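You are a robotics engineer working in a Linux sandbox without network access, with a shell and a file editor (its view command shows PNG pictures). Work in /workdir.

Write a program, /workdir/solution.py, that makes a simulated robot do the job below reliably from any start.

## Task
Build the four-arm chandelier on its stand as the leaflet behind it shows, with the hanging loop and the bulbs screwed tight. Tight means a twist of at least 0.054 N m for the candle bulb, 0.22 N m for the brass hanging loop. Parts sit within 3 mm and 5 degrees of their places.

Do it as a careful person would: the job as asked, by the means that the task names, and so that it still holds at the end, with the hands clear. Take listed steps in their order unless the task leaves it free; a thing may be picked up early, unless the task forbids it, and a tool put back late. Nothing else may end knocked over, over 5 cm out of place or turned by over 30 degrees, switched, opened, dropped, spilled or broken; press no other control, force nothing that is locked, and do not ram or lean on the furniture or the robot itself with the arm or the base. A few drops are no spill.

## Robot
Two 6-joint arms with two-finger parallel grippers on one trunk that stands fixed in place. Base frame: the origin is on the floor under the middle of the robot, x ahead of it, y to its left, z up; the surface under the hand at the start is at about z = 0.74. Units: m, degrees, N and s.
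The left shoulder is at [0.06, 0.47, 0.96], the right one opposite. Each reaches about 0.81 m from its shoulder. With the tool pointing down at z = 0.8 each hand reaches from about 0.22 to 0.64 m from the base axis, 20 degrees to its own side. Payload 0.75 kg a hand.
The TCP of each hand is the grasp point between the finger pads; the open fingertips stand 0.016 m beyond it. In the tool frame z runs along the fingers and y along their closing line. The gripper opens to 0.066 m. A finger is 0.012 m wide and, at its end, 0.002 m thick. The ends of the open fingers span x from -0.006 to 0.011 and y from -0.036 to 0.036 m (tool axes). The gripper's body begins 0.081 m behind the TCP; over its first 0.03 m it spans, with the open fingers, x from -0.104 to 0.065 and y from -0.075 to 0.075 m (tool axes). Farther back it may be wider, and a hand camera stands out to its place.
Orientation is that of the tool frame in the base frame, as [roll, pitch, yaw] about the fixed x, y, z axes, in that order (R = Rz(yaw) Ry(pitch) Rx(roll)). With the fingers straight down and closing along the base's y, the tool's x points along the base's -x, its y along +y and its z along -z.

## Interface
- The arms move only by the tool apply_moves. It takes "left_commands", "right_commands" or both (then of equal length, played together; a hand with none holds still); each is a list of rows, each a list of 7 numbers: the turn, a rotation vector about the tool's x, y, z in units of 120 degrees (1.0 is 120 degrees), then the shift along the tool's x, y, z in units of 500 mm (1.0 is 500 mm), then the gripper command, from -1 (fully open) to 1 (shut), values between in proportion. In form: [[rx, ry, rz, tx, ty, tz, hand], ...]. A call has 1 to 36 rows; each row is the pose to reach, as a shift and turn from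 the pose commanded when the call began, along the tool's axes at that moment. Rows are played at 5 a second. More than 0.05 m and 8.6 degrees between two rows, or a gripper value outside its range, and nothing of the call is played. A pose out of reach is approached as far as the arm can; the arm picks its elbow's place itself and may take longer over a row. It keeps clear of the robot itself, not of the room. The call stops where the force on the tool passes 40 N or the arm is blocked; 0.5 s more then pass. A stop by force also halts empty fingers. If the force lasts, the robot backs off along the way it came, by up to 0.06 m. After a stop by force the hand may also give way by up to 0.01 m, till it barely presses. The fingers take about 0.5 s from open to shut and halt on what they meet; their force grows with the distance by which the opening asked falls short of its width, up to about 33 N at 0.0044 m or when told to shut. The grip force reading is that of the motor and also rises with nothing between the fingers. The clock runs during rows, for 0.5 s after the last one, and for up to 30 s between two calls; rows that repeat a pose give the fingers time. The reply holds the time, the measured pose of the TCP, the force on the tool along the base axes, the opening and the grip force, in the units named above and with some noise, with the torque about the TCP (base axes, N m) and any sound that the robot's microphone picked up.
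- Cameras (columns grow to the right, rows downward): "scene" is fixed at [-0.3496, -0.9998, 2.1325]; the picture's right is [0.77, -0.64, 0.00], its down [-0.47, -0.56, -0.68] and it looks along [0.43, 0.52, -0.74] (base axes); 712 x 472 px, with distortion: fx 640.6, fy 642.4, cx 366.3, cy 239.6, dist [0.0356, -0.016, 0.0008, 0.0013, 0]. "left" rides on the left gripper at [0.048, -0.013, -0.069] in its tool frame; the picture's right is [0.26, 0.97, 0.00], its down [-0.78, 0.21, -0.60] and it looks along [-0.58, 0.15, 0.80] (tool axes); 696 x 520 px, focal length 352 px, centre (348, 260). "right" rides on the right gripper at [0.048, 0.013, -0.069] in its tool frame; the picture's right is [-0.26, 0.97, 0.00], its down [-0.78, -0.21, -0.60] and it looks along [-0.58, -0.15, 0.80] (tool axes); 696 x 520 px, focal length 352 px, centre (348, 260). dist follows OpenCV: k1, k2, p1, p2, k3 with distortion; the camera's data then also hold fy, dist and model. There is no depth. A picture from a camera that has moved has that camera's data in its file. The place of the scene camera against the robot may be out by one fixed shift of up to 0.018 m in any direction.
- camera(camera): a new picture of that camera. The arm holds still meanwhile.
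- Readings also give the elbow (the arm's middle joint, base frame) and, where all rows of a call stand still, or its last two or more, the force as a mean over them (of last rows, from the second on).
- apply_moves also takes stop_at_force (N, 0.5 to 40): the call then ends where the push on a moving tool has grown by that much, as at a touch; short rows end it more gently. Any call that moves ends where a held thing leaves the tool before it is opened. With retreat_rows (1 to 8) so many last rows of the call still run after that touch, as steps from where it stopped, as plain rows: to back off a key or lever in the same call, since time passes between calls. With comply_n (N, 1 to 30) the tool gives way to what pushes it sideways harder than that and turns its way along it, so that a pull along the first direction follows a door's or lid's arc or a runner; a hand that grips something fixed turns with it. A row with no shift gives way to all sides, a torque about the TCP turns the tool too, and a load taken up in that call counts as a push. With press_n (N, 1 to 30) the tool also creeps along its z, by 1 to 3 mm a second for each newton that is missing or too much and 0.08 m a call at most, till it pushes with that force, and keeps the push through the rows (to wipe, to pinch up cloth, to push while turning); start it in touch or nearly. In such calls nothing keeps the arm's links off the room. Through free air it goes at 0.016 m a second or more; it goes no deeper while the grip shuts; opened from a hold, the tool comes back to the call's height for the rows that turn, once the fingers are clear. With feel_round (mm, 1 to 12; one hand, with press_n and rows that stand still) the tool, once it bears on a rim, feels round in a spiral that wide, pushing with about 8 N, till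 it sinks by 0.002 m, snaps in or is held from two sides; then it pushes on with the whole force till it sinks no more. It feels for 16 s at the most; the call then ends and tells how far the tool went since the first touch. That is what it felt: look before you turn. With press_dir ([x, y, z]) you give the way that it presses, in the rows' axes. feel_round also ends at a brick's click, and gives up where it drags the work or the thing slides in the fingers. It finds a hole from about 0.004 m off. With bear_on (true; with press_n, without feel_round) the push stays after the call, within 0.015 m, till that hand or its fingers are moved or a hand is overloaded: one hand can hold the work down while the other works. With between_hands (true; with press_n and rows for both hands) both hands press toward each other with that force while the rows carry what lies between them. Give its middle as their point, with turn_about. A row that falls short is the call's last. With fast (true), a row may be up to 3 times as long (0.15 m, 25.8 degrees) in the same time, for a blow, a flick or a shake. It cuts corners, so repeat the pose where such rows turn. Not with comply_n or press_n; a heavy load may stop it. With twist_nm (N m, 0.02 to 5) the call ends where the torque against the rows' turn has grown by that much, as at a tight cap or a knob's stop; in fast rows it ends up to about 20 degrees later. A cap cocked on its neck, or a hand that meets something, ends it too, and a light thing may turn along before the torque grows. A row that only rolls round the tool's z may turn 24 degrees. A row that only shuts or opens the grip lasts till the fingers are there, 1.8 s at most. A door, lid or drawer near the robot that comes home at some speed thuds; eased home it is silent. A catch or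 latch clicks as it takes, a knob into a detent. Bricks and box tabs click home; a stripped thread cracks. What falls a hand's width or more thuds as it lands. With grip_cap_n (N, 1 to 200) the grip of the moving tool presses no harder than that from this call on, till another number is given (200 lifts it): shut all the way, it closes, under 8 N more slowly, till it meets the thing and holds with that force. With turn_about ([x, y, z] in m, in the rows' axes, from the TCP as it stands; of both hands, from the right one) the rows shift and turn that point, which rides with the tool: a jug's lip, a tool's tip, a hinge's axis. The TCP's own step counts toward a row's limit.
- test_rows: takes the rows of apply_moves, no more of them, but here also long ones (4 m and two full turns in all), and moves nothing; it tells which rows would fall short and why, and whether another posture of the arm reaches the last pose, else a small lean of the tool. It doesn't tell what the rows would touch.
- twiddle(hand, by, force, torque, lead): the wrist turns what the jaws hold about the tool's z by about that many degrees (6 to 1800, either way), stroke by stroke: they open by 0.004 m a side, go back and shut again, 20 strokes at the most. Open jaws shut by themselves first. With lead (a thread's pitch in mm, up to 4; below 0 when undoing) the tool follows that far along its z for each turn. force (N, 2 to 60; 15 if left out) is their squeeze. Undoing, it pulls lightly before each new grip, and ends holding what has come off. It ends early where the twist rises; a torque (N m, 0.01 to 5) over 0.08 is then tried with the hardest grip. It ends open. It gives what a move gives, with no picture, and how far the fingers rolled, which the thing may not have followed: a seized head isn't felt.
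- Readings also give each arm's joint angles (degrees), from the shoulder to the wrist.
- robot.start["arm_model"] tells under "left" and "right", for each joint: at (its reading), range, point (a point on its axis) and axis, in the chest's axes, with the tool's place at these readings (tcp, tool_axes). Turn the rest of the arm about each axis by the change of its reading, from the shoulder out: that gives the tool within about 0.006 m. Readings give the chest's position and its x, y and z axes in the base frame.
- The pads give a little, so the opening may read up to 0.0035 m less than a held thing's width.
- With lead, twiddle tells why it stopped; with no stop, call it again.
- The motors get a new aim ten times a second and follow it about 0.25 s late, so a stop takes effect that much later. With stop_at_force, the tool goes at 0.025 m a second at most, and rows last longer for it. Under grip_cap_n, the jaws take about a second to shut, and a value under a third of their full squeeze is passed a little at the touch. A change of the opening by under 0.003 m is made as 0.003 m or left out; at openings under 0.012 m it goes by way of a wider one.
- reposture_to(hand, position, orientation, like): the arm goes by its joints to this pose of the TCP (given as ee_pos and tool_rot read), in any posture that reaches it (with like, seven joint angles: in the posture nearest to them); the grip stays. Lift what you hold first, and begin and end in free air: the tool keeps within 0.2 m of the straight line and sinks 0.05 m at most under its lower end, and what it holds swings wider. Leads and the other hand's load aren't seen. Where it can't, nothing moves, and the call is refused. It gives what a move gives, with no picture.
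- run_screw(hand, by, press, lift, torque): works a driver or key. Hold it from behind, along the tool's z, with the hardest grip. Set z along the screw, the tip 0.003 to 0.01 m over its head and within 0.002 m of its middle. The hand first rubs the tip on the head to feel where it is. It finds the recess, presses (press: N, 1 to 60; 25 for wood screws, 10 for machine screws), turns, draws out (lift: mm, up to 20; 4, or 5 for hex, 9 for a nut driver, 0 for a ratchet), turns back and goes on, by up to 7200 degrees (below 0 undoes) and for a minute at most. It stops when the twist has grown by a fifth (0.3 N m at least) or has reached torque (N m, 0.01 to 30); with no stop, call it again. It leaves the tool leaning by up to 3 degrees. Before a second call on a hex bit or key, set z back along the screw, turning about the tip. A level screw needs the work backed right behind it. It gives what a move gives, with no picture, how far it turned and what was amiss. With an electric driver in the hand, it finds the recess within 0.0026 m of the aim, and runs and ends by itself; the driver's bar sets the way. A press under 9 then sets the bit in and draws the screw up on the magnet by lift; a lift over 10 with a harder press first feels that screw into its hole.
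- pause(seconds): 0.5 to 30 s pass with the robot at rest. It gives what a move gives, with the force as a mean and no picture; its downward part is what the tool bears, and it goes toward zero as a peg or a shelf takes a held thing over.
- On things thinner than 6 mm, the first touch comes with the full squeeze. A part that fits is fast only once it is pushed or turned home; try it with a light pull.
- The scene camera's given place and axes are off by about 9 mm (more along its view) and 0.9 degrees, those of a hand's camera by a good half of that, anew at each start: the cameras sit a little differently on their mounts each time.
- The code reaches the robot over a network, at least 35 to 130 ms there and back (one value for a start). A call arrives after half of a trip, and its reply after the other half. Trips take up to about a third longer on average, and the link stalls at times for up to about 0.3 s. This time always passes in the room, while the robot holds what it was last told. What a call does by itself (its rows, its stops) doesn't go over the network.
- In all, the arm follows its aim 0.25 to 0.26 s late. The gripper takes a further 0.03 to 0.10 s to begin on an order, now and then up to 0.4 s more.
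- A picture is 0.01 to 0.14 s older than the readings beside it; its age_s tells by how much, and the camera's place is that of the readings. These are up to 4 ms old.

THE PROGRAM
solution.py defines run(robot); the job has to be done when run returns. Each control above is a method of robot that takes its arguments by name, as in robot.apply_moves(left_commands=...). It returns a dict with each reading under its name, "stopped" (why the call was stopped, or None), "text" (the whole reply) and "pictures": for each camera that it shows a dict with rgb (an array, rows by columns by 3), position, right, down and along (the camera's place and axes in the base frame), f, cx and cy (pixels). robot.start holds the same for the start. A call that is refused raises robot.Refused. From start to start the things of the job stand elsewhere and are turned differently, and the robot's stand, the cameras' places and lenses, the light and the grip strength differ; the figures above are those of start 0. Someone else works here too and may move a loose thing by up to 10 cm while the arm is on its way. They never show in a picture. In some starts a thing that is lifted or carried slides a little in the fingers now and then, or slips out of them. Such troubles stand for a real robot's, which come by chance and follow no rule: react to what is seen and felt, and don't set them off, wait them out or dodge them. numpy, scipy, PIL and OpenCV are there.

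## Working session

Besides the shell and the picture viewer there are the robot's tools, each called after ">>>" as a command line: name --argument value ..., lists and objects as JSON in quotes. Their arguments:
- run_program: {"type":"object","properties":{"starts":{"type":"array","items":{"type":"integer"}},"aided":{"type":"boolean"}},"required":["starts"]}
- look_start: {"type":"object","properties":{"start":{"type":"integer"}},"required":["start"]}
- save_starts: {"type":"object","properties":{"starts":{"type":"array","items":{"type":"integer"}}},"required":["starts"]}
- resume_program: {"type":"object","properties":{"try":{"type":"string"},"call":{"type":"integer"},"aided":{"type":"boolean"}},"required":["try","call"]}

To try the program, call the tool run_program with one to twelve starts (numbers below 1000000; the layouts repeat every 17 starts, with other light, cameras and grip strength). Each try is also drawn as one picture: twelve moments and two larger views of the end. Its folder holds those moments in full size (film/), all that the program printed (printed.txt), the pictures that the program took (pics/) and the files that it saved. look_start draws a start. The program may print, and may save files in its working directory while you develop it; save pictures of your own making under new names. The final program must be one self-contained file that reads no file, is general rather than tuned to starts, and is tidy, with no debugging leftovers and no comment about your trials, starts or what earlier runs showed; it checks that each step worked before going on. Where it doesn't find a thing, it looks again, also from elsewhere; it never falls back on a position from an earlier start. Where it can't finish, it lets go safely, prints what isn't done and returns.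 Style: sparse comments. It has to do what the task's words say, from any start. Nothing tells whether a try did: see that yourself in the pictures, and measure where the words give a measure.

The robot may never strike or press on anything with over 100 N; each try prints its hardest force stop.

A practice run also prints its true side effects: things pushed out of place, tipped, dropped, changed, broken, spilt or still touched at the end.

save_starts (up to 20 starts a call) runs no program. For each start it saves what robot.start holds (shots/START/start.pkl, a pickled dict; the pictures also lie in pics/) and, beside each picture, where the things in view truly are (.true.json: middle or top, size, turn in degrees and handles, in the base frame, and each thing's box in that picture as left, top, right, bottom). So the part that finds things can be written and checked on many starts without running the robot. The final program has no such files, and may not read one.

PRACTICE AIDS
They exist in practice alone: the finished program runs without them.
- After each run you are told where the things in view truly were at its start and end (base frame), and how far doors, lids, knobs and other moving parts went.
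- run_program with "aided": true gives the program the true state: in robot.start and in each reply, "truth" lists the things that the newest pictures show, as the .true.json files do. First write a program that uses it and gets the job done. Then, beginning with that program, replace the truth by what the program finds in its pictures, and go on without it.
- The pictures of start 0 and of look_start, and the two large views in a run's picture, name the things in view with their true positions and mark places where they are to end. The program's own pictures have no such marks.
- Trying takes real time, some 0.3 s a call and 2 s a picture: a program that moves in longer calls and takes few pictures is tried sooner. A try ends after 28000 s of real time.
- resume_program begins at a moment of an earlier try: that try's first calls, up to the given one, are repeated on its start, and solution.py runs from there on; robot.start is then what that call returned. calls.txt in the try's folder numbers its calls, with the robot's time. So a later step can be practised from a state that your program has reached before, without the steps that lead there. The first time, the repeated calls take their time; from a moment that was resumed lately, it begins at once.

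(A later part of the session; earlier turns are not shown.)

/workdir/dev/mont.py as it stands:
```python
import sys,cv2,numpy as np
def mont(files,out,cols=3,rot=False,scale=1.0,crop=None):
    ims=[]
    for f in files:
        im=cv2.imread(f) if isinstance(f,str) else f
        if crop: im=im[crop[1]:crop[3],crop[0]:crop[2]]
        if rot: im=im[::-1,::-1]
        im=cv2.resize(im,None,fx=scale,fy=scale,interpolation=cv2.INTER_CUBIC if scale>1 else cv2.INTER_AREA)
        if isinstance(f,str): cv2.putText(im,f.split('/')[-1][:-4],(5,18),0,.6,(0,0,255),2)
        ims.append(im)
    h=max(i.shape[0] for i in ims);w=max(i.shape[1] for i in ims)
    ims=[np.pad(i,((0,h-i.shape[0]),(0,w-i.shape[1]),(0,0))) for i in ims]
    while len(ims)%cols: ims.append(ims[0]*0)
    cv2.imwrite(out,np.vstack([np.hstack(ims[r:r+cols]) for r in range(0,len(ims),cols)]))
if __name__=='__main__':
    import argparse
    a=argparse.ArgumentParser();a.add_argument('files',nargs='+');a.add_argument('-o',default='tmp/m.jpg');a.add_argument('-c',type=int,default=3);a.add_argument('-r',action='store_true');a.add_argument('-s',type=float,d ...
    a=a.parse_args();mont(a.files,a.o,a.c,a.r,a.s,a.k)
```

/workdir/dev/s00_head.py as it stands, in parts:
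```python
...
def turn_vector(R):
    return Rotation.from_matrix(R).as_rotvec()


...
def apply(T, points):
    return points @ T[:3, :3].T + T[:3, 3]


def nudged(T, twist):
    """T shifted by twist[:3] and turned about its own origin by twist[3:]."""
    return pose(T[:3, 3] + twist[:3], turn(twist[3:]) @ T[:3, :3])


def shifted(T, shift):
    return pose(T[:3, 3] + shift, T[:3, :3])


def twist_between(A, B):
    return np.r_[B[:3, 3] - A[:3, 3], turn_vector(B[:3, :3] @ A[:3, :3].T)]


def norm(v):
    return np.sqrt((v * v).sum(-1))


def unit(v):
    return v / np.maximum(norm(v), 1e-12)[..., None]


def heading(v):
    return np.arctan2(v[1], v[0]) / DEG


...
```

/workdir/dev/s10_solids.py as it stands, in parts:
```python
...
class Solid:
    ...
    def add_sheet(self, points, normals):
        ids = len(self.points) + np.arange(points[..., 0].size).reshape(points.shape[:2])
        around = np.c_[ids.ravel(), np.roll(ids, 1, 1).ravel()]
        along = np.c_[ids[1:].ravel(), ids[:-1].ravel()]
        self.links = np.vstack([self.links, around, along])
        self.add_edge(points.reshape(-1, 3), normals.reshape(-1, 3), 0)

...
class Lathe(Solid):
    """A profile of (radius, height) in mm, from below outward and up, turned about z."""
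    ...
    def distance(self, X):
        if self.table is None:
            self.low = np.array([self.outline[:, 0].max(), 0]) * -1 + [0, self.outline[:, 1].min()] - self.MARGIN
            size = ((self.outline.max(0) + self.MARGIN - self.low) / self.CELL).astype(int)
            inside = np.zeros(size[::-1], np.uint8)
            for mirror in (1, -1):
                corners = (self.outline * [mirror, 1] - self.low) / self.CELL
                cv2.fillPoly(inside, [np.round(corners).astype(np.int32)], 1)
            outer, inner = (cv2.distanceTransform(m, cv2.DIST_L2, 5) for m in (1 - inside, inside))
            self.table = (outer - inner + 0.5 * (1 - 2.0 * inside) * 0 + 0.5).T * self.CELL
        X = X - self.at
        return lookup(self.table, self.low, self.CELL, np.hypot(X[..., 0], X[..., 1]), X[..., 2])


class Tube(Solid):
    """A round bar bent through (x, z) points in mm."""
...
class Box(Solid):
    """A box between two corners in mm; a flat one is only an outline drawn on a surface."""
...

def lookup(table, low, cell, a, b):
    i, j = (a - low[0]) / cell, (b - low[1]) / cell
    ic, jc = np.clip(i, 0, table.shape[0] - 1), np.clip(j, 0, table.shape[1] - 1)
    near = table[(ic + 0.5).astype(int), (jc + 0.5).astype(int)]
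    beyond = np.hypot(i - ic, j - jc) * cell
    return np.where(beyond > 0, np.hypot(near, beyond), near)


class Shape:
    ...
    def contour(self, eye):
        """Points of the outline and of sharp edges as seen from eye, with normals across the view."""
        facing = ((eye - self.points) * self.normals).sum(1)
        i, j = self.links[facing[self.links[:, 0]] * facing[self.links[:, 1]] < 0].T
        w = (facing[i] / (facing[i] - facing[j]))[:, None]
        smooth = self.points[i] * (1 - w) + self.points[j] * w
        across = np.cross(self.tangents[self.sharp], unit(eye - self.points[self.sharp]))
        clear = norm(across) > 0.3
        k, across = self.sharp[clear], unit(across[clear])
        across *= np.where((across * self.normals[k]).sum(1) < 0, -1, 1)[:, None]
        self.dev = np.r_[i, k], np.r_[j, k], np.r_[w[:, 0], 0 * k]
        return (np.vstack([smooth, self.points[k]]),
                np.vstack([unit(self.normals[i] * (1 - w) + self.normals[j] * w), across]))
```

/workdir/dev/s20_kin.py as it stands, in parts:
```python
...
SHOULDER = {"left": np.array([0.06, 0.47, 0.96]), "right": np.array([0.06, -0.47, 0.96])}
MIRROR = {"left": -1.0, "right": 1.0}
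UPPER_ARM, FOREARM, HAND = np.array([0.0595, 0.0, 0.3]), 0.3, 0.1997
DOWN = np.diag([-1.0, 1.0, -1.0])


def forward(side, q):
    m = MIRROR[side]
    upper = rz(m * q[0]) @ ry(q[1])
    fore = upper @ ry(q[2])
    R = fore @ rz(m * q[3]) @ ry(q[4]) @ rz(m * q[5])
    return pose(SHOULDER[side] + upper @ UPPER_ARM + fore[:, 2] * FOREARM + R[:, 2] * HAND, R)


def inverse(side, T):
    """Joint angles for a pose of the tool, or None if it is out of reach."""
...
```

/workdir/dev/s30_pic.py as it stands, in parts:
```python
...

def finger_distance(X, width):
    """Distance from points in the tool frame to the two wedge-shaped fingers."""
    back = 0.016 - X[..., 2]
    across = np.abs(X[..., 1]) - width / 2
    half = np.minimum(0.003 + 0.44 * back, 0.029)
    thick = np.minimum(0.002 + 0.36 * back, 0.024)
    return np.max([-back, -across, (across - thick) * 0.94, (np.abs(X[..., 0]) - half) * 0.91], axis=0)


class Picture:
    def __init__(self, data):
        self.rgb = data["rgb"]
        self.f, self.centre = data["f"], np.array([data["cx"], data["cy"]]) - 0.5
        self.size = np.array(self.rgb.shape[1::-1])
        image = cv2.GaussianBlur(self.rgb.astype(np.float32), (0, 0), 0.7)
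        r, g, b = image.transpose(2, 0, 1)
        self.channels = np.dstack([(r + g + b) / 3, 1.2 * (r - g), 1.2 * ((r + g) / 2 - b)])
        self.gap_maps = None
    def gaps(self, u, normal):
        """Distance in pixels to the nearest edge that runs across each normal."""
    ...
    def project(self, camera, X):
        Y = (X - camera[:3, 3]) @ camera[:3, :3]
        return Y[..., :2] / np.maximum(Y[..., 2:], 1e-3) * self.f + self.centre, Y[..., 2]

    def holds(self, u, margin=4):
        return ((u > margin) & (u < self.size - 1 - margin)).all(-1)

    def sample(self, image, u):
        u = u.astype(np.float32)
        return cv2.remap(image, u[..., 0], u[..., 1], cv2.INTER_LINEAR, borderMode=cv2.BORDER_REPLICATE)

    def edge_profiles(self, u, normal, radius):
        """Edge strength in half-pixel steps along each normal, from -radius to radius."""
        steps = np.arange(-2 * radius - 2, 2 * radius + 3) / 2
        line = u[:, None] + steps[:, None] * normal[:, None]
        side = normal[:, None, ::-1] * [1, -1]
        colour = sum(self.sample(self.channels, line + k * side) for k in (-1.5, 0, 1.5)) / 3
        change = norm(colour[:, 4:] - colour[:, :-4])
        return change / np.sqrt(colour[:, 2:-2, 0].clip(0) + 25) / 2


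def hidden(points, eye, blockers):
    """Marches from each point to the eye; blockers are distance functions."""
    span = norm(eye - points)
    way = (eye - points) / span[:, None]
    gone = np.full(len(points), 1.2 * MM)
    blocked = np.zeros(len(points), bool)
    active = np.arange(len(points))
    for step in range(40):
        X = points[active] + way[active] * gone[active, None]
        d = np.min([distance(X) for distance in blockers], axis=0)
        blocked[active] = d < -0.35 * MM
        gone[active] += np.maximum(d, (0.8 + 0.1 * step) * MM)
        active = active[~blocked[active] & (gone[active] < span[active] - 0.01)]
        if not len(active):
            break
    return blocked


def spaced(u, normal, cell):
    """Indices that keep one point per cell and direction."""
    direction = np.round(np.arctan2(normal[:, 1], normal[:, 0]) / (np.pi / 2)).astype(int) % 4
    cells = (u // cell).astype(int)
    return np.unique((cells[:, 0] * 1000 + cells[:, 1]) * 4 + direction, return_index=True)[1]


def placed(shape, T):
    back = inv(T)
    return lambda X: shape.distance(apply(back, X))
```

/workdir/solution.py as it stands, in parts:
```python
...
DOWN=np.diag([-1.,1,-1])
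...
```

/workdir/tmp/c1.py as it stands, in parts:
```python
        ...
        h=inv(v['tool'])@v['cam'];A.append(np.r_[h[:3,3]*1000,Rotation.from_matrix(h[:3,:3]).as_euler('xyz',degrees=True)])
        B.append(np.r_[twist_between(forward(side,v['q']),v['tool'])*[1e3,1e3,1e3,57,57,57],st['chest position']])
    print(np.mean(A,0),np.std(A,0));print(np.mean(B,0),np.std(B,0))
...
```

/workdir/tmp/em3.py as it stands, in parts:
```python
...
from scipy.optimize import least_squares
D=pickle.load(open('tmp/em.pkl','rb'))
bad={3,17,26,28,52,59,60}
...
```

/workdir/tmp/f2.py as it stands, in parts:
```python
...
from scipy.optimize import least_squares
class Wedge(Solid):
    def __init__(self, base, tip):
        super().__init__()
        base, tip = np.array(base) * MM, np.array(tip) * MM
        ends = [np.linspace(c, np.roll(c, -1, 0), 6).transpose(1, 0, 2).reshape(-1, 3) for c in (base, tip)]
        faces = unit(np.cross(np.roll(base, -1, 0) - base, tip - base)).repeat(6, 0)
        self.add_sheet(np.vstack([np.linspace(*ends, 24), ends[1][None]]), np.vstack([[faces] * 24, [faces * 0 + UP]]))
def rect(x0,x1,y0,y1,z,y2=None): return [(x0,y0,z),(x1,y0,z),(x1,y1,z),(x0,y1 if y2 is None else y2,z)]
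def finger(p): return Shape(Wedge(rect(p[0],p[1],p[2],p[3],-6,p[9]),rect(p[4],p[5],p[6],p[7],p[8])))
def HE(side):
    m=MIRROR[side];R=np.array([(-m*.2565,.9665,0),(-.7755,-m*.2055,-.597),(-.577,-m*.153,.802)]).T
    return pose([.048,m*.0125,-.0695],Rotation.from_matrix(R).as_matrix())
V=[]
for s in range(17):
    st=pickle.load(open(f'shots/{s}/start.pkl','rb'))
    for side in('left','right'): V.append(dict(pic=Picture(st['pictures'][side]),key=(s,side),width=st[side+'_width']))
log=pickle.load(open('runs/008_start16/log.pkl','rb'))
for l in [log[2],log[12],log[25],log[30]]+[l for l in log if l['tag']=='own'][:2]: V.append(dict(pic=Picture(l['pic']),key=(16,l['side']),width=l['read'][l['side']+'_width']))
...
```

```bash
cd /workdir; python - <<'E'
s=open('dev/s10_solids.py').read()
s=s.replace("(outer - inner + 0.5 * (1 - 2.0 * inside) * 0 + 0.5)","(outer - inner + 0.5)")
s=s.replace("        self.dev = np.r_[i, k], np.r_[j, k], np.r_[w[:, 0], 0 * k]\n","")
s=s.replace('''def lookup(table''','''class Wedge(Solid):
    """A tapering bar between two rectangles (x0, x1, y0, y1, z) in mm; only its outline shows."""

    def __init__(self, *ends):
        super().__init__()
        base, tip = (np.array([(a, c, z), (b, c, z), (b, d, z), (a, d, z)]) * MM for a, b, c, d, z in ends)
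        rims = [np.linspace(c, np.roll(c, -1, 0), 6).transpose(1, 0, 2).reshape(-1, 3) for c in (base, tip)]
        faces = unit(np.cross(np.roll(base, -1, 0) - base, tip - base)).repeat(6, 0)
        self.add_sheet(np.vstack([np.linspace(*rims, 24), [rims[1]]]), np.vstack([[faces] * 24, [faces * 0 + UP]]))

    def distance(self, X):
        return np.ones(X.shape[:-1])


def lookup(table''')
open('dev/s10_solids.py','w').write(s)
E
cat > dev/s15_parts.py <<'E'


# ---------------------------------------------------------------- the parts, in mm, each standing on z = 0

def chain(*corners):
    return list(zip(corners, corners[1:]))


def post(radius, height, at):
    return Lathe(*chain((0, 0), (radius, 0), (radius, height), (0, height)), at=at)


def bush(inner, outer, height, at=(0, 0, 0)):
    return Lathe(*chain((inner, 0), (outer, 0), (outer, height), (inner, height), (inner, 0)), at=at)


COLUMNS = (-112.5, -37.5, 37.5, 112.5)
SHAPES = {
    "tray": Shape(
        Box((-159, -390, -12), (159, 390, 0), step=3),
        *[Box((x - 10.5, 343, 0), (x + 10.5, 377, 17)) for x in COLUMNS],
        *[post(4.6, 7, (x, 185, 0)) for x in COLUMNS],
        *[post(9.4, 10.2, (x, -265, 0)) for x in COLUMNS],
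        *[bush(7.6, 18, 14.5, (x, -335.3, 0)) for x in COLUMNS]),
    "body": Shape(
        Lathe(*chain((0, 0), (76, 0), (76, 14)), [(76, 14), (75, 16.5), (72.5, 17.5)],
              *chain((72.5, 17.5), (17.4, 17.5), (11, 35.5)), [(11, 35.5), (30, 45), (46.1, 62.8)],
              *chain((46.1, 62.8), (46.1, 87.4), (4.8, 87.4), (4.8, 192), (3, 194), (0, 194)), hidden=(0, 3, 4, 7, 8)),
        *[Box((20, -3.9, 87.4), (38, 3.9, 87.4), yaw, hollow=True) for yaw in (0, 90, 180, 270)]),
    "arm": Shape(
        Box((-9.1, -4.2, 0), (9.1, 4.2, 23.5)),
        Tube([(2.5, 22), (4.2, 30.1), (7.6, 40.1), (20.6, 48.2), (32.4, 42.6), (40.8, 29.9), (48.6, 14.8),
              (63.1, 4.1), (78.5, 5.8), (89.7, 18), (91.1, 36)], 3.7),
        Lathe(*chain((0, 35.5), (14.3, 35.5), (14.3, 37.6), (9, 37.6), (9, 81.4), (8.4, 82.9), (7.5, 82.9),
                     (7.5, 65), (0, 65)), at=(91.1, 0, 0), hidden=(3, 4, 7))),
    "plate": Shape(Lathe(*chain((5.3, 0), (26.4, 0), (26.4, 7.6)), [(26.4, 7.6), (16, 10.3), (5.3, 12)],
                         [(5.3, 12), (5.3, 0)])),
    "baluster": Shape(Lathe([(5, 0), (9, 0)], [(9, 0), (17.4, 7), (22.8, 18), (20.9, 29), (15, 42), (10.4, 52)],
                            *chain((10.4, 52), (5, 52), (5, 0)))),
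    "bead": Shape(Lathe([(4.9, 0), (8.2, 0)], [(8.2, 0), (14.15, 6), (16.8, 15), (14.15, 24), (8.2, 30)],
                        *chain((8.2, 30), (4.9, 30), (4.9, 0)), hidden=(0, 1))),
    "loop": Shape(
        Lathe(*chain((0, 0), (13, 0), (13, 12)), [(13, 12), (8.9, 15.8), (0, 17)], hidden=(1,)),
        Tube([(14.8 * np.sin(a), 32.3 - 14.8 * np.cos(a)) for a in np.linspace(0, 2 * np.pi, 13)], 3.5)),
    "pan": Shape(Lathe(*chain((10.4, 0), (14.1, 0), (27.3, 6.5), (27.3, 15), (25.8, 15), (25.8, 7.5), (10.4, 3),
                              (10.4, 0)), hidden=(0, 4))),
    "sleeve": Shape(bush(10.2, 13.55, 40)),
    "bulb": Shape(Lathe(*chain((0, 0), (6.8, 0), (6.8, 18.2), (7.8, 18.2)),
                        [(7.8, 18.2), (11.3, 29), (16.2, 41), (17.9, 54), (15.7, 68), (11, 81), (5.4, 91), (0, 96.7)],
                        hidden=(1,))),
}
FINGERTIP = Shape(Wedge((-8.7, 12.9, 1.55, 10.1, -6), (-1.5, 8.3, -0.25, 1.25, 15.8)))
TABLE, TRAY = 0.740, 0.752
E
cat > dev/s40_world.py <<'E'


# ---------------------------------------------------------------- estimation

def spread(shift, angle):
    """Standard deviations of a twist from mm and degrees, each one number or three."""
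    return np.r_[np.broadcast_to(shift, 3) * MM, np.broadcast_to(angle, 3) * DEG]


def about(point, R=np.eye(3)):
    """Maps a twist about a point, along axes R, to the same motion about the base's origin."""
    return np.block([[R, np.cross(point, R, axisb=0, axisc=0)], [np.zeros((3, 3)), R]])


class Belief:
    """One Gaussian over the errors of both arms and the poses of all things."""
    SIZE = 200

    def __init__(self):
        self.cov = np.zeros((self.SIZE, self.SIZE))
        self.members = []

    def join(self, member, count):
        first = sum(len(m.ids) for m in self.members)
        self.members.append(member)
        return np.arange(first, first + count)

    def blur(self, ids, deviations, keep=1.0):
        self.cov[ids] *= keep
        self.cov[:, ids] *= keep
        self.cov[ids, ids] += np.square(deviations)

    def saved(self):
        return [m.value for m in self.members]

    def move(self, saved, change):
        for member, value in zip(self.members, saved):
            member.value = member.changed(value, change[member.ids])


class Thing:
    """A pose in the frame of its parent: the base (None), a hand or another thing."""
    changed = staticmethod(nudged)

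    def __init__(self, belief, kind):
        self.belief, self.kind, self.shape = belief, kind, SHAPES[kind]
        self.ids = belief.join(self, 6)
        self.parent, self.value = None, np.eye(4)
        self.known = self.fitted = False

    def put(self, T, deviations, parent=None):
        self.parent, self.value, self.known = parent, T, True
        self.belief.blur(self.ids, deviations, keep=0)

    def pose(self):
        return self.parent.pose() @ self.value if self.parent else self.value

    def jacobian(self):
        J = self.parent.jacobian().copy() if self.parent else np.zeros((6, Belief.SIZE))
        J[:, self.ids] = about(self.pose()[:3, 3], self.parent.pose()[:3, :3] if self.parent else np.eye(3))
        return J

    def attach(self, parent):
        """Changes the parent and keeps both the pose and what is known about it."""
        T, J = self.pose(), self.jacobian()
        self.parent, self.value = parent, inv(parent.pose()) @ T if parent else T
        new = self.jacobian()
        own = new[:, self.ids].copy()
        new[:, self.ids] = 0
        A = np.eye(Belief.SIZE)
        A[self.ids] = np.linalg.solve(own, J - new)
        self.belief.cov = A @ self.belief.cov @ A.T

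    def middle(self):
        return apply(self.pose(), self.shape.middle)


class Limb:
    """Where a hand truly is: offsets of the joints, the base and the camera, and a slack that fades as it moves."""
    changed = staticmethod(np.add)
    SLACK = spread(0.5, 0.1)
    PRIOR = np.r_[0.8, 0.8, 0.8, 3.0, 2.0, 1.5, spread((5, 4, 3), 0.4), spread(5, 0.25), SLACK]

    def __init__(self, belief, side):
        self.belief, self.side = belief, side
        self.ids, self.value = belief.join(self, 24), np.zeros(24)
        belief.blur(self.ids, self.PRIOR)
        self.mount = pose((0.0477, 0.0126 * MIRROR[side], -0.0694), rz(90 + 14.85 * MIRROR[side]) @ rx(-36.6))
        self.q, self.width, self.q_seen = np.zeros(6), OPEN, np.zeros(6)
        self.cached = None, None

    def base(self, value):
        return nudged(pose(SHOULDER[self.side]), value[6:12]) @ pose(-SHOULDER[self.side])

    def pose(self, q=None, value=None):
        q, value = self.q if q is None else q, self.value if value is None else value
        return nudged(self.base(value) @ forward(self.side, q + value[:6]), value[18:])

    def joints_for(self, T):
        q = inverse(self.side, inv(self.base(self.value)) @ nudged(T, -self.value[18:]))
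        return None if q is None else q - self.value[:6]

    def camera(self, q=None):
        return self.pose(q) @ self.lens()

    def lens(self):
        return nudged(self.mount, self.value[12:18])

    def jacobian(self):
        if not np.array_equal(self.cached[0], self.q):
            T, J = self.pose(), np.zeros((6, Belief.SIZE))
            J[:, self.ids] = about(T[:3, 3]) @ np.array(
                [twist_between(T, self.pose(value=self.value + step)) for step in np.eye(24) * 1e-4]).T / 1e-4
            self.cached = self.q, J
        return self.cached[1]

    def camera_jacobian(self):
        J = self.jacobian().copy()
        J[:, self.ids[12:18]] = about(self.camera()[:3, 3], self.pose()[:3, :3])
        return J

    def fade(self):
        keep = np.exp(-norm(self.q - self.q_seen) / 25 - 0.02)
        self.value = np.r_[self.value[:18], self.value[18:] * keep]
        self.belief.blur(self.ids[18:], self.SLACK * np.sqrt(1 - keep ** 2), keep)
        self.belief.blur(self.ids[:18], self.PRIOR[:18] * 0.006)
        self.q_seen = self.q


class Finger:
    kind, shape = "finger", FINGERTIP

    def __init__(self, hand, sign):
        self.hand, self.sign = hand, sign

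    def pose(self):
        return self.hand.pose() @ pose((0, self.sign * self.hand.width / 2, 0), np.diag([1, self.sign, 1]))

    def jacobian(self):
        return self.hand.jacobian()


class View(Picture):
    def __init__(self, hand, data):
        super().__init__(data)
        axes = Rotation.from_matrix(np.array([data["right"], data["down"], data["along"]]).T).as_matrix()
        self.hand, self.width = hand, hand.width
        self.q = inverse(hand.side, pose(data["position"], axes) @ inv(hand.mount))

    def camera(self):
        return self.hand.camera(self.q)

    def fingers(self):
        back = inv(self.hand.pose(self.q))
        return lambda X: finger_distance(apply(back, X), self.width) - 0.8 * MM


class Outline:
    """The visible edges of a shape in one view, kept in the shape's own frame."""

    def __init__(self, view, shape, T, others, cell=4):
        self.view = view
        camera = view.camera()
        eye = camera[:3, 3]
        self.points, self.normals = shape.contour(apply(inv(T), eye))
        X, u, n, _ = self.seen(camera, T)
        inside = np.flatnonzero(view.holds(u) & ((X - eye) @ camera[:3, 2] > 0.02))
        keep = inside[spaced(u[inside], n[inside], cell)]
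        self.whole = len(keep) * len(u) / max(len(inside), 1)
        if len(keep):
            rays = X[keep] - eye
            blockers = [] if shape is FINGERTIP else [view.fingers(), placed(shape, T)]
            for other in others:
                to = other.middle() - eye
                if (norm(rays * np.clip(rays @ to / (rays * rays).sum(1), 0, 1)[:, None] - to) < other.shape.reach).any():
                    blockers.append(placed(other.shape, other.pose()))
            keep = keep[~hidden(X[keep], eye, blockers)] if blockers else keep
        self.points, self.normals = self.points[keep], self.normals[keep]

    def __len__(self):
        return len(self.points)

    def seen(self, camera, T):
        """Points, pixels, normals in the picture, and how far each edge moves per twist of the shape."""
        X, M = apply(T, self.points), self.normals @ T[:3, :3].T
        u, depth = self.view.project(camera, X)
        across = M @ camera[:3, :2]
        slope = M * (self.view.f / np.maximum(depth, 0.01) / np.maximum(norm(across), 0.1))[:, None]
        return X, u, unit(across), np.hstack([slope, np.cross(X, slope)])

    def measure(self, camera, T, width):
        """Rows, offsets and weights of the edges found within about width pixels."""
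        _, u, n, rows = self.seen(camera, T)
        offsets, weights = self.view.edges_near(u, n, width)
        noise = 0.35 ** 2 + (0.12 * MM * norm(rows[:, :3])) ** 2 + (width - 1) ** 2 / 4
        weights = weights / (1 + (1.5 * offsets / width) ** 2) ** 2 / noise
        return rows, offsets, weights / (3 + len(u) / 60)

    def support(self, camera, T):
        """The share of the outline that lies on edges of the picture."""
        _, u, n, rows = self.seen(camera, T)
        offsets, weights = self.view.edges_near(u, n, 1.5)
        width = np.hypot(0.9, 0.25 * MM * norm(rows[:, :3]))
        return np.mean(np.minimum(2 * weights, 1) * np.exp(-0.5 * (offsets / width) ** 2))


def search(view, camera, X, n, cov, extra=None, count=500):
    """The twist, drawn from cov, that lays the points X best on edges; a cross-entropy search."""
    rng = np.random.default_rng(0)
    pick = rng.permutation(len(X))[:200]
    X, n = X[pick], n[pick]
    scales, axes = np.linalg.eigh(cov)
    basis = axes * np.sqrt(scales.clip(0))
    mean, root = np.zeros(6), np.eye(6) * 1.2
    for _ in range(8):
        draws = mean + rng.normal(size=(count, 6)) @ root.T
        draws[0] = mean
        twists = draws @ basis.T
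        centre = X.mean(0)
        shifts = twists[:, :3] + np.cross(twists[:, 3:], centre) + centre
        turns = Rotation.from_rotvec(twists[:, 3:]).as_matrix().transpose(0, 2, 1)
        u = view.project(camera, (X - centre) @ turns + shifts[:, None])[0]
        width = np.clip(0.45 * np.median(norm(u.std(0))), 1.5, 12)
        score = np.exp(-0.5 * (view.gaps(u, n) / width) ** 2).mean(1) - 0.003 * (draws ** 2).sum(1)
        if extra:
            score += extra(lambda Y: view.project(camera, (Y - centre) @ turns + shifts[:, None])[0])
        best = draws[np.argsort(-score)[:count // 35]]
        mean, root = best[:4].mean(0), np.linalg.cholesky(0.8 * np.cov(best.T) + 0.15 * root @ root.T)
    return basis @ mean


class World:
    def __init__(self):
        self.belief = Belief()
        self.tray = Thing(self.belief, "tray")
        self.parts = [Thing(self.belief, kind) for kind, count in COUNTS.items() for _ in range(count)]
        self.body = self.parts[0]

    def things(self, *but):
        return [t for t in [self.tray] + self.parts if t.known and t not in but]

    def absorb(self, view, extra=None):
        """Corrects the belief by one picture; gives the support of each thing that shows in it."""
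        hand, belief = view.hand, self.belief
        hand.q, hand.width = view.q, view.width
        hand.fade()
        saved, change = belief.saved(), np.zeros(Belief.SIZE)
        cov = belief.cov.copy()
        things = self.things()
        if hand.width > 0.06:
            things += [Finger(hand, 1), Finger(hand, -1)]

        def outline(thing):
            others = [] if thing.kind == "finger" else self.things(thing)
            return Outline(view, thing.shape, thing.pose(), others)

        outlines = {t: o for t in things for o in [outline(t)] if len(o) >= 10}
        relative = {t: t.jacobian() - hand.camera_jacobian() for t in things}

        def doubt(thing):
            rows = outlines[thing].seen(hand.camera(), thing.pose())[3]
            return np.sqrt(np.mean((rows @ relative[thing] @ cov @ relative[thing].T * rows).sum(1)))

        def align(group, extra=None):
            nonlocal change, cov
            J = relative[group[0]]
            X, n = (np.vstack(v) for v in zip(*[outlines[t].seen(hand.camera(), t.pose())[:3:2] for t in group]))
            S = J @ cov @ J.T
            twist = search(view, hand.camera(), X, n, S, extra, 3000 if extra else 500)
            gain = cov @ J.T @ np.linalg.pinv(S, 1e-12)
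            change, cov = change + gain @ twist, cov - 0.999 * gain @ J @ cov
            belief.move(saved, change)

        fingers = [t for t in outlines if t.kind == "finger"]
        steady = [t for t in outlines if t.kind != "finger" and t.parent is not hand
                  and np.trace(cov[np.ix_(t.ids[:3], t.ids[:3])]) < (2 * MM) ** 2 or t is self.tray]
        for group, hint in [(fingers, None), (steady, extra)] + [([t], None) for t in outlines if t not in fingers + steady]:
            if group and max(map(doubt, group)) > 2.5:
                align(group, hint)
                outlines.update({t: o for t in group for o in [outline(t)] if len(o) >= 10})

        used = dict(outlines)
        for width in (3, 2.5, 2, 1.5, 1.3, 1.3):
            camera = hand.camera()
            H, b = np.zeros_like(cov), np.zeros(Belief.SIZE)
            for thing, edges in used.items():
                rows, offsets, weights = edges.measure(camera, thing.pose(), width)
                J = relative[thing]
                information = rows.T @ (rows * weights[:, None])
                H += J.T @ information @ J
                b += J.T @ (rows.T @ (weights * offsets) + information @ J @ change)
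            cov = np.linalg.solve(np.eye(Belief.SIZE) + belief.cov @ H, belief.cov)
            change = cov @ b
            belief.move(saved, change)
            if width < 2:
                support = {t: o.support(hand.camera(), t.pose()) for t, o in outlines.items()}
                used = {t: o for t, o in outlines.items() if support[t] > 0.3}
        belief.cov = (cov + cov.T) / 2
        view.outlines = outlines
        return {t: s for t, s in support.items() if len(outlines[t]) > 25}
E
python - <<'E'
s=open('/workdir/dev/s30_pic.py').read()
a=s.index("    def edge_profiles");b=s.index("def hidden(")
s=s[:a]+'''    def edges_near(self, u, normal, width):
        """Offset and weight of the best edge along each normal, within about width pixels."""
        radius = int(max(3, np.ceil(2.5 * width)))
        steps = np.arange(-2 * radius - 2, 2 * radius + 3) / 2
        line = u[:, None] + steps[:, None] * normal[:, None]
        side = normal[:, None, ::-1] * [1, -1]
        colour = sum(self.sample(self.channels, line + k * side) for k in (-1.5, 0, 1.5)) / 3
        strength = norm(colour[:, 4:] - colour[:, :-4]) / np.sqrt(colour[:, 2:-2, 0].clip(0) + 25) / 2
        before, here, after, steps = strength[:, :-2], strength[:, 1:-1], strength[:, 2:], steps[3:-3]
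        merit = ((here >= after) & (here > before)) * np.minimum(here, 3) * np.exp(-0.5 * (steps / width) ** 2)
        best = np.arange(len(u)), merit.argmax(1)
        found = (merit[best] > 0) & self.holds(u, 2)
        between = (after - before)[best] / np.maximum((2 * here - before - after)[best], 1e-6) / 4
        return steps[best[1]] + between * found, np.clip(here[best] - 0.25, 0, 1) * found


'''+s[b:]
a=s.index("def finger_distance");b=s.index("class Picture")
s=s[:a]+'''def finger_distance(X, width):
    """Distance from points in the tool frame to the two wedge-shaped fingers."""
    back = 0.016 - X[..., 2]
    across = np.abs(X[..., 1]) - width / 2
    thick = np.minimum(0.0013 + 0.41 * back, 0.024)
    ahead = X[..., 0] - np.minimum(0.0083 + 0.21 * back + 0.5 * (back - 0.035).clip(0), 0.03)
    behind = -X[..., 0] - np.minimum(0.0015 + 0.33 * back, 0.026)
    return np.max([-back, -across, (across - thick) * 0.93, ahead * 0.9, behind * 0.95], axis=0)


'''+s[b:]
open('/workdir/dev/s30_pic.py','w').write(s)
s=open('/workdir/dev/s15_parts.py').read()
s+='''COUNTS = {"body": 1, "arm": 4, "plate": 1, "baluster": 1, "bead": 1, "loop": 1, "pan": 4, "sleeve": 4, "bulb": 4}
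'''
open('/workdir/dev/s15_parts.py','w').write(s)
s=open('/workdir/dev/s20_kin.py').read()
s=s.replace("DOWN = np.diag([-1.0, 1.0, -1.0])\n","DOWN = np.diag([-1.0, 1.0, -1.0])\nOPEN = 0.066\n")
open('/workdir/dev/s20_kin.py','w').write(s)
E
cat > dev/lib.py <<'E'
import pickle,sys,json,os,time,glob
for f in sorted(glob.glob('/workdir/dev/s[0-9][0-9]_*.py')): exec(compile(open(f).read(),f,'exec'))
sys.path.insert(0,'/workdir/dev')
from mont import mont
exec(open('/workdir/dev/devtools.py').read())
E
cat > dev/devtools.py <<'E'
np.set_printoptions(precision=3,suppress=True,linewidth=170)
U6=np.array([MM]*3+[DEG]*3)
NAMES={'curved brass arm':'arm','amber bead':'bead','brass drip pan':'pan','teal baluster':'baluster','brass clamping plate':'plate','brass chandelier body':'body','ivory candle sleeve':'sleeve'}
def truth_things(truth):
    out=[]
    for t in truth:
        k=NAMES.get(t['name'])
        if not k: continue
        R=rz(t['yaw']);c=np.array(t['centre'])
        p=c-R@[.0485 if k=='arm' else 0,0,0];p[2]=t['foot_top_z'][0]+(.002 if k=='arm' else 0)
        out.append([k,pose(p,R@ry(1 if k=='arm' else 0)@rz(45 if k=='body' else 0))])
    return out
def drawn(view,scale=1,gam=.8,flip=True):
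    im=(255*(view.rgb[:,:,::-1]/255.)**gam).astype(np.uint8);im=cv2.resize(im,None,fx=scale,fy=scale,interpolation=cv2.INTER_CUBIC)
    for t,o in getattr(view,'outlines',{}).items():
        for u in o.seen(view.camera(),t.pose())[1]: cv2.circle(im,tuple(np.round(((u+.5)*scale-.5)*8).astype(int).tolist()),6,(255,0,255),-1,cv2.LINE_AA,3)
    return im[::-1,::-1].copy() if flip else im
def fmt(sup): return ' '.join(f'{t.kind[:3]}{s:.2f}' for t,s in sup.items())
E
cat > tmp/t1.py <<'E'
exec(open('dev/lib.py').read())
log=[l for l in pickle.load(open('runs/008_start16/log.pkl','rb')) if l['tag'] not in('grip','own')]
D=pickle.load(open('tmp/em.pkl','rb'))
W=World();H={s:Limb(W.belief,s) for s in SHOULDER}
W.tray.put(pose([.4406,-.0669,TRAY],rz(-.9)),spread((1,1,.01),(.001,.001,.1)))
for k,T in truth_things(log[0]['truth']):
    t=next(p for p in W.parts if p.kind==k and not p.known);t.put(T,spread((.6,.6,.3),(.3,.3,1)))
ims=[]
for i,l in enumerate(log):
    h=H[l['side']];h.width=l['read'][l['side']+'_width'];v=View(h,l['pic']);t0=time.time();c0=v.camera()
    sup=W.absorb(v)
    print(i,round(time.time()-t0,2),(twist_between(c0,v.camera())/U6).round(1),(twist_between(D[i]['cam'],v.camera())/U6).round(1),fmt(sup))
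    if i in(0,1,2,22,23,24): ims.append(drawn(v))
mont(ims,'tmp/m.jpg',3)
E
python tmp/t1.py
```

```text
0 0.94 [ 3.  -3.3  9.4  3.4 -1.3 -2.9] [-0.2 -0.1 -0.6 -0.  -0.1 -0. ] tra0.61 bod0.83 arm0.71 arm0.85 arm0.85 arm0.88 pla0.88 bal0.90 pan0.63 pan0.64 sle0.61 fin0.93 fin0.79
1 0.69 [-2.1 -0.4  0.2 -0.1 -0.7  0.2] [-0.9 -0.1 -1.1 -0.  -0.2 -0. ] tra0.63 arm0.85 arm0.79 arm0.80 pla0.85 bal0.83 bea0.90 pan0.71 pan0.70 sle0.64 sle0.78 fin0.99 fin0.98
2 0.21 [ 0.6  0.2  0.8 -0.   0.1  0. ] [-0.   1.  -0.5 -0.2 -0.1 -0. ] tra0.59 arm0.84 arm0.86 bal0.96 bea0.93 pan0.72 fin0.99 fin0.98
3 0.22 [-0.4 -1.4 -0.2  0.2 -0.1  0. ] [ -1.2 -15.7   2.    3.1  -0.1   0.8] tra0.66 arm0.73 arm0.82 arm0.78 arm0.86 pla0.74 fin0.99 fin0.99
4 0.17 [ 0.1 -0.1  0.4 -0.   0.  -0. ] [-0.3 -0.5 -0.2 -0.  -0.1 -0. ] tra0.66 arm0.88 arm0.84 bea0.96 pan0.72 fin0.99 fin0.99
5 0.37 [-0.1  0.7 -0.6 -0.1  0.  -0.1] [ 0.  -0.2 -0.1 -0.  -0.  -0. ] tra0.63 bod0.83 arm0.73 arm0.85 arm0.79 arm0.81 pla0.88 bal0.90 bea0.79 pan0.62 sle0.66 sle0.48 sle0.58 sle0.80 fin0.94 fin0.91
6 0.24 [ 0.1 -0.6  0.7 -0.   0.   0.1] [-0.3 -0.6 -0.2  0.  -0.1  0. ] tra0.76 bod0.93 arm0.79 arm0.79 arm0.79 pla0.75 bal0.85 bea0.87 pan0.66 sle0.82 fin0.99 fin0.94
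7 0.27 [ 0.3  0.1 -0.2 -0.  -0.   0. ] [-0.5 -1.  -0.2  0.1 -0.1  0. ] tra0.70 bod0.94 arm0.80 arm0.80 arm0.78 pla0.81 bal0.87 bea0.90 pan0.66 pan0.71 sle0.76 fin0.99 fin0.99
8 0.32 [-0.6  0.6 -0.5  0.  -0.1 -0. ] [-0.7 -0.  -0.1 -0.  -0.1  0. ] tra0.71 bod0.79 arm0.79 arm0.88 arm0.86 pla0.88 bal0.89 bea0.87 pan0.68 pan0.74 sle0.59 sle0.30 sle0.61 fin0.98 fin0.95
9 0.22 [-0.  -0.4  0.3  0.1  0.1 -0. ] [-0.  -0.4  0.1  0.1  0.   0. ] tra0.63 arm0.75 arm0.83 arm0.82 arm0.84 pla0.98 bal0.96 fin0.99 fin0.99
10 0.15 [ 0.5 -0.7 -0.3  0.   0.1  0. ] [ 0.2 -0.6 -0.8  0.1 -0.   0. ] tra0.62 arm0.81 arm0.79 arm0.79 bea0.95 pan0.72 fin0.91 fin0.97
11 0.17 [-0.2  0.5  0.1 -0.1 -0.2 -0.1] [ 0.4 -0.2  0.  -0.   0.   0. ] tra0.62 arm0.88 arm0.85 arm0.84 fin1.00 fin0.76
12 0.33 [ 0.6  0.3 -0.   0.   0.1  0. ] [ 0.3 -0.4 -0.3 -0.   0.  -0. ] tra0.57 bod0.84 arm0.65 arm0.85 arm0.82 arm0.83 bal0.91 bea0.92 pan0.64 pan0.69 pan0.74 sle0.53 sle0.63 sle0.79 fin0.99 fin0.96
13 0.15 [-0.4 -0.1 -0.4  0.  -0.  -0.1] [ 0.6  0.1 -0.  -0.1  0.1 -0. ] tra0.65 arm0.87 arm0.86 arm0.83 fin0.99 fin0.93
14 0.26 [ 0.5  0.1  0.4 -0.   0.1  0.1] [ 0.4 -0.5  0.   0.   0.  -0. ] tra0.50 bod0.80 arm0.90 arm0.85 bea0.94 pan0.70 pan0.63 pan0.64 pan0.72 sle0.35 sle0.67 sle0.81 fin0.99 fin0.99
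15 0.3 [-0.6  0.5 -0.3  0.  -0.1 -0.1] [-0.  -0.2 -0.4 -0.  -0.1 -0. ] tra0.71 bod0.81 arm0.92 arm0.81 arm0.82 pla0.84 bal0.90 bea0.93 pan0.63 pan0.64 sle0.67 sle0.63 sle0.82 fin0.98 fin0.99
16 0.16 [ 0.  -0.5  0.1  0.  -0.  -0. ] [ 0.1 -0.1 -0.2 -0.  -0.   0. ] tra0.62 arm0.88 arm0.82 arm0.84 pan0.68 fin0.99 fin0.98
17 0.15 [ 0.5 -0.7  0.3  0.1 -0.   0.1] [ -0.9 -11.6  -1.4   3.3  -0.3   0.1] tra0.56 arm0.80 arm0.79 arm0.86 fin0.98 fin0.95
18 0.3 [ 0.5  0.7 -0.6 -0.1  0.1 -0.1] [ 0.5 -0.5 -0.1  0.   0.1 -0. ] tra0.56 bod0.82 arm0.89 pla0.83 bal0.91 bea0.94 pan0.67 fin0.99 fin0.99
19 0.34 [-1.1  0.1 -0.1 -0.1 -0.1 -0. ] [ 0.3 -0.3 -0.2 -0.1  0.   0. ] tra0.59 arm0.71 arm0.87 arm0.82 arm0.83 bea0.90 pan0.67 pan0.74 sle0.72 fin0.99 fin0.99
20 0.21 [ 0.3 -0.7  0.3  0.   0.1  0. ] [ 0.1 -0.3  0.1 -0.  -0.   0. ] tra0.65 bod0.95 arm0.80 arm0.80 arm0.76 arm0.80 pla0.81 bal0.85 bea0.89 fin0.96 fin0.99
21 0.27 [ 0.   0.7 -0.2  0.   0.  -0. ] [-0.1 -0.5 -0.1  0.  -0.   0. ] tra0.70 bod0.79 arm0.90 arm0.79 bal0.87 bea0.91 pan0.70 pan0.57 pan0.77 pan0.74 sle0.58 sle0.13 sle0.76 fin0.98 fin0.96
22 0.58 [-1.3 -2.6  2.9 -1.   1.7 -1.6] [-0.9 -0.6 -0.7  0.1 -0.2 -0. ] tra0.33 bod0.86 arm0.73 bea0.88 pan0.57 pan0.67 sle0.72 sle0.90 fin0.94 fin0.97
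23 0.57 [-0.8 -2.2 -1.4  0.2 -0.4 -0.1] [-0.4 -1.4 -1.1  0.1 -0.2  0.1] tra0.62 bod0.92 bal0.93 pan0.47 pan0.58 pan0.80 sle0.81 sle0.63 sle0.72 fin0.99 fin0.99
24 0.2 [ 0.6 -0.8  0.8  0.1  0.1 -0. ] [ 0.2 -1.1 -0.1  0.   0.   0. ] tra0.68 bod0.93 arm0.70 arm0.71 arm0.76 bal0.93 bea0.84 pan0.65 fin0.96 fin0.99
25 0.15 [-0.1  1.3  0.6  0.  -0.  -0. ] [ 0.3 -0.   0.2  0.1  0.  -0.1] tra0.56 pan0.78 pan0.74 sle0.89 sle0.75 sle0.86 sle0.90 fin0.99 fin0.98
26 0.19 [ 0.5 -0.5 -1.6  0.   0.3 -0.2] [ 4.4 -7.8 -7.6  1.6  0.3  0.6] tra0.66 arm0.75 arm0.65 bea0.84 pan0.65 fin0.99 fin0.99
27 0.28 [-0.9 -0.5 -0.3 -0.  -0.3  0.2] [ 0.1 -1.2 -0.5  0.1 -0.1  0.1] tra0.74 bod0.88 pla0.94 bal0.93 pan0.54 pan0.72 pan0.71 sle0.84 sle0.75 fin0.99 fin0.94
28 0.09 [ 0.6  0.6  0.5  0.1  0.1 -0.1] [ 1.3 -0.9  0.5  0.3  0.3 -0.2] tra0.48 pan0.82 sle0.63 sle0.86 fin1.00 fin0.97
29 0.25 [ 0.6  0.  -0.8 -0.   0.   0.1] [ 0.5 -0.4 -0.5  0.1  0.2 -0. ] tra0.63 bod0.85 arm0.75 arm0.70 arm0.68 arm0.71 bal0.88 bea0.92 pan0.80 pan0.71 pan0.63 pan0.64 fin0.89 fin0.99
30 0.16 [-0.1  0.3  2.   0.1 -0.1  0.1] [ 0.8 -0.5  0.   0.1  0.1 -0.2] tra0.43 pan0.73 pan0.78 pan0.79 sle0.80 sle0.70 sle0.87 fin0.97 fin0.97
31 0.26 [-0.5  0.4 -1.  -0.2 -0.  -0. ] [-0.1 -0.5 -0.6  0.1 -0.1 -0. ] tra0.65 bod0.89 bal0.96 pan0.65 pan0.50 pan0.74 pan0.71 sle0.96 sle0.80 sle0.87 fin0.99 fin0.99
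32 0.21 [ 0.1 -1.3 -0.7  0.2  0.1 -0.1] [ 0.  -0.7  0.1  0.   0.  -0.1] tra0.66 bod0.98 arm0.68 arm0.69 pla0.86 bal0.92 bea0.87 pan0.67 fin0.99 fin0.99
33 0.19 [ 0.4  1.4  0.6 -0.2  0.1  0.1] [-0.2 -1.3 -0.3  0.2 -0.   0. ] tra0.61 bod0.91 pan0.63 pan0.56 pan0.73 sle0.96 sle0.83 sle0.75 fin0.99 fin0.98
34 0.27 [-0.  -0.4 -0.3  0.1 -0.1 -0.1] [ 0.2 -0.6 -0.4  0.1 -0.   0. ] tra0.74 bod0.90 arm0.69 arm0.75 pla0.89 bal0.96 bea0.89 pan0.57 pan0.68 pan0.66 sle0.65 fin0.94 fin1.00
35 0.26 [-0.5 -0.2  0.1 -0.1 -0.1  0.1] [-0.1 -0.6 -0.5  0.1 -0.1  0. ] tra0.64 bod0.92 pan0.55 pan0.73 pan0.73 sle0.90 sle0.79 fin0.98 fin0.98
36 0.21 [ 0.9 -0.2 -0.6  0.   0.1 -0. ] [ 1.8  0.9  0.9 -0.2  0.2  0.1] tra0.53 bod0.99 arm0.73 arm0.76 arm0.71 arm0.83 pla0.90 bal0.88 bea0.85 fin0.94 fin0.96
37 0.32 [-0.6  0.3  0.3  0.  -0.1  0.1] [-0.1 -0.8 -0.6  0.1 -0.1  0. ] tra0.64 bod0.92 arm0.61 pla0.91 bal0.94 pan0.57 pan0.57 pan0.75 pan0.66 sle0.88 sle0.75 fin0.99 fin0.98
38 0.19 [ 0.2  0.1  0.3 -0.   0.1  0. ] [-0.3 -0.7 -0.3  0.1 -0.1 -0. ] tra0.68 bod0.87 pan0.55 pan0.63 pan0.76 sle0.84 sle0.70 sle0.86 sle0.79 fin0.99 fin0.91
39 0.28 [-0.2 -0.8 -0.3 -0.  -0.2 -0.1] [-0.1 -1.1 -0.7  0.2 -0.1 -0. ] tra0.46 arm0.73 arm0.66 arm0.75 bea0.93 pan0.74 pan0.67 pan0.63 pan0.72 sle0.94 sle0.94 fin0.99 fin0.98
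40 0.2 [0.2 0.9 0.4 0.  0.2 0. ] [ 0.  -0.8 -0.   0.1 -0.   0. ] tra0.69 bod0.81 pan0.63 pan0.61 pan0.78 pan0.66 sle0.88 sle0.88 sle0.75 fin0.99 fin0.99
41 0.24 [ 0.  -0.4 -1.4  0.   0.  -0.1] [ 0.3 -0.1 -0.6  0.   0.1  0. ] tra0.68 bod0.83 arm0.68 arm0.75 pla0.83 bal0.86 pan0.61 pan0.72 pan0.63 fin0.84 fin0.99
42 0.17 [-0.3  0.7  1.1 -0.1 -0.   0. ] [ 0.4  0.1  0.1  0.   0.1 -0. ] tra0.51 bea0.79 pan0.56 pan0.65 sle0.82 sle0.83 sle0.78 fin0.99 fin1.00
43 0.27 [-0.3 -0.4 -0.1  0.  -0.1 -0. ] [-0.8  0.8 -0.6 -0.1 -0.2 -0. ] tra0.59 bod0.79 arm0.72 arm0.69 arm0.74 bea0.91 pan0.57 pan0.65 pan0.69 pan0.73 sle0.81 sle0.85 fin0.96 fin0.99
```

```bash
cd /workdir; cat > dev/s60_hand.py <<'E'


# ---------------------------------------------------------------- moving a hand

def floats(values):
    return np.asarray(values, float).tolist()


def rpy(T):
    return floats(Rotation.from_matrix(T[:3, :3]).as_euler("xyz", degrees=True))


class Hand(Limb):
    """Friction holds a joint until its command leads by lead[0] (going down in angle) or lead[1] (going up)."""
    FINE = np.array([0.015, 0.02, 0.03, 0.04, 0.04, 0.1])

    def __init__(self, robot, belief, side):
        super().__init__(belief, side)
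        self.robot, self.asked = robot, OPEN
        self.lead = np.array([[-0.17, -2.1, -1.0, -0.1, -0.25, -0.15], [0.17, 0.0, 0.0, 0.1, 0.2, 0.15]])
        self.take(robot.start)
        self.command = forward(side, self.q + self.lead.mean(0))
        self.exact = False

    def take(self, reply):
        R = Rotation.from_euler("xyz", reply[self.side + "_tool_rot"], degrees=True).as_matrix()
        q = inverse(self.side, pose(reply[self.side + "_ee_pos"], R))
        self.q = np.delete(reply[self.side + "_joint angles"], 2) if q is None else q
        self.width, self.reply = reply[self.side + "_width"], reply
        return reply

    def lose_command(self):
        self.command, self.exact = forward(self.side, self.q + self.lead.mean(0)), False

    def anchor(self):
        """Makes the commanded pose known again; for free air."""
        q = self.q + self.lead.mean(0)
        T = forward(self.side, q)
        self.take(self.robot.reposture_to(hand=self.side, position=floats(T[:3, 3]), orientation=rpy(T),
                                          like=floats(np.insert(q, 2, 0))))
        self.command, self.exact = T, True

    def play(self, poses, **options):
        """Commands a series of poses; False if the robot stopped before their end."""
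        for first in range(0, len(poses), 36):
            steps = [inv(self.command) @ T for T in poses[first:first + 36]]
            rows = [floats([*turn_vector(T[:3, :3]) / DEG / 120, *T[:3, 3] / 0.5, 1 - 2 * self.asked / OPEN])
                    for T in steps]
            reply = self.take(self.robot.apply_moves(**{self.side + "_commands": rows}, **options))
            self.command = self.command @ steps[-1]
            if reply["stopped"]:
                self.lose_command()
                return False
        return True

    def follow(self, path, **options):
        """Runs through joint angles so that the joints, not their commands, arrive."""
        previous, way = self.q, np.zeros(6)
        commands = []
        for q in path:
            lead = np.choose(np.sign(way).astype(int) + 1, [self.lead[0], self.lead.mean(0), self.lead[1]])
            moving = np.abs(q - previous) > self.FINE
            way = np.where(moving, np.sign(q - previous), way)
            lead = np.where(way == 0, self.lead.mean(0), np.where(way > 0, self.lead[1], self.lead[0]))
            commands.append(q + lead)
            previous = np.where(moving, q, previous)
        start = self.q
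        done = self.play([forward(self.side, q) for q in commands + commands[-1:]], **options)
        if done:
            self.trace = path[-1] - start, self.q - path[-1], commands[-1] - self.q
            for j in np.flatnonzero(way):
                k, miss = int(way[j] > 0), path[-1][j] - self.q[j]
                self.lead[k, j] += np.clip(miss, -0.5, 0.5) * 0.8
        return done

    def between(self, a, b, step=0.02):
        span = twist_between(forward(self.side, a), forward(self.side, b))
        count = max(norm(span[:3]) / step, norm(span[3:]) / DEG / 5.5, np.abs(b - a).max() / 5)
        return list(np.linspace(a, b, int(count) + 2)[1:])

    def line(self, start, goal, step):
        span = twist_between(start, goal)
        count = int(max(norm(span[:3]) / step, norm(span[3:]) / DEG / 3)) + 1
        return [self.joints_for(nudged(start, span * (k + 1) / count)) for k in range(count)]

    def slide(self, T, step=0.008, **options):
        return self.follow(self.line(self.pose(), T, step), **options)

    def jaws(self, width, **options):
        self.asked = float(np.clip(width, 0, OPEN))
        self.play([self.command] * 4, **options)

    def look(self):
        return View(self, self.robot.camera(camera=self.side)["pictures"][self.side])
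E
cat > dev/mk.sh <<'E'
#!/bin/bash
cd /workdir; cat dev/s[0-9][0-9]_*.py > solution.py
if [ -n "$1" ]; then cat dev/devtools.py dev/devrun.py $1 >> solution.py; fi
python -m py_compile solution.py
E
chmod +x dev/mk.sh
cat > dev/devrun.py <<'E'

import pickle,time,os,sys,traceback
class Tap:
    """dev: records calls"""
    def __init__(s,robot): s.r=robot;s.start=robot.start;s.log=[('start',{},robot.start)];s.n=0;s.Refused=robot.Refused
    def __getattr__(s,name):
        if name.startswith('__'): raise AttributeError(name)
        f=getattr(s.r,name)
        def call(**kw):
            r=f(**kw);s.n+=1
            q={k:v for k,v in r.items() if k!='pictures'}
            q['pictures']={c:{k:(cv2.imencode('.png',v)[1] if k=='rgb' else v) for k,v in p.items()} for c,p in r.get('pictures',{}).items()}
            s.log.append((name,kw,q));return r
        return call
    def save(s): pickle.dump(s.log,open('log.pkl','wb'))
def aim(side,p,tilt=0,roll=0,side_tilt=0):
    d=np.array(p)-SHOULDER[side]
    return pose(p,rz(heading(d))@rx(side_tilt)@ry(-tilt)@rz(roll)@DOWN)
def goto(h,T,**kw):
    q=h.joints_for(T)
    assert q is not None and q[2]>16,(q,T)
    return h.follow(h.between(h.q,q),**kw)
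def err(h,T): return twist_between(T,h.pose())/U6
E
cat > tmp/e1.py <<'E'
def run(robot):
    robot=Tap(robot);W=World();H={s:Hand(robot,W.belief,s) for s in SHOULDER}
    for h in H.values(): h.anchor()
    rng=np.random.default_rng(0);out=[]
    h=H['right']
    for p,tilt in(([.4,-.2,1.0],0),([.48,-.25,.92],0),([.35,-.4,.9],10)):
        T=aim('right',p,tilt);goto(h,T);print('far',err(h,T).round(2),h.lead.round(2).ravel())
        for k in range(12):
            d=rng.normal(size=3);d*=rng.choice([.5,1,2,5])*MM/norm(d)
            if k%4==3: d=np.array([0,0,.02*(-1)**(k//4+1)])
            T=shifted(T,d);s=''
            for i in range(3):
                h.slide(T);out.append((h.q,h.trace,h.lead.copy()));s+=str(err(h,T)[:3].round(1))
            print((d/MM).round(1),s)
        print(h.lead.round(2).ravel())
    pickle.dump(out,open('out.pkl','wb'));robot.save()
E
dev/mk.sh tmp/e1.py
```

```text
(no output)
```

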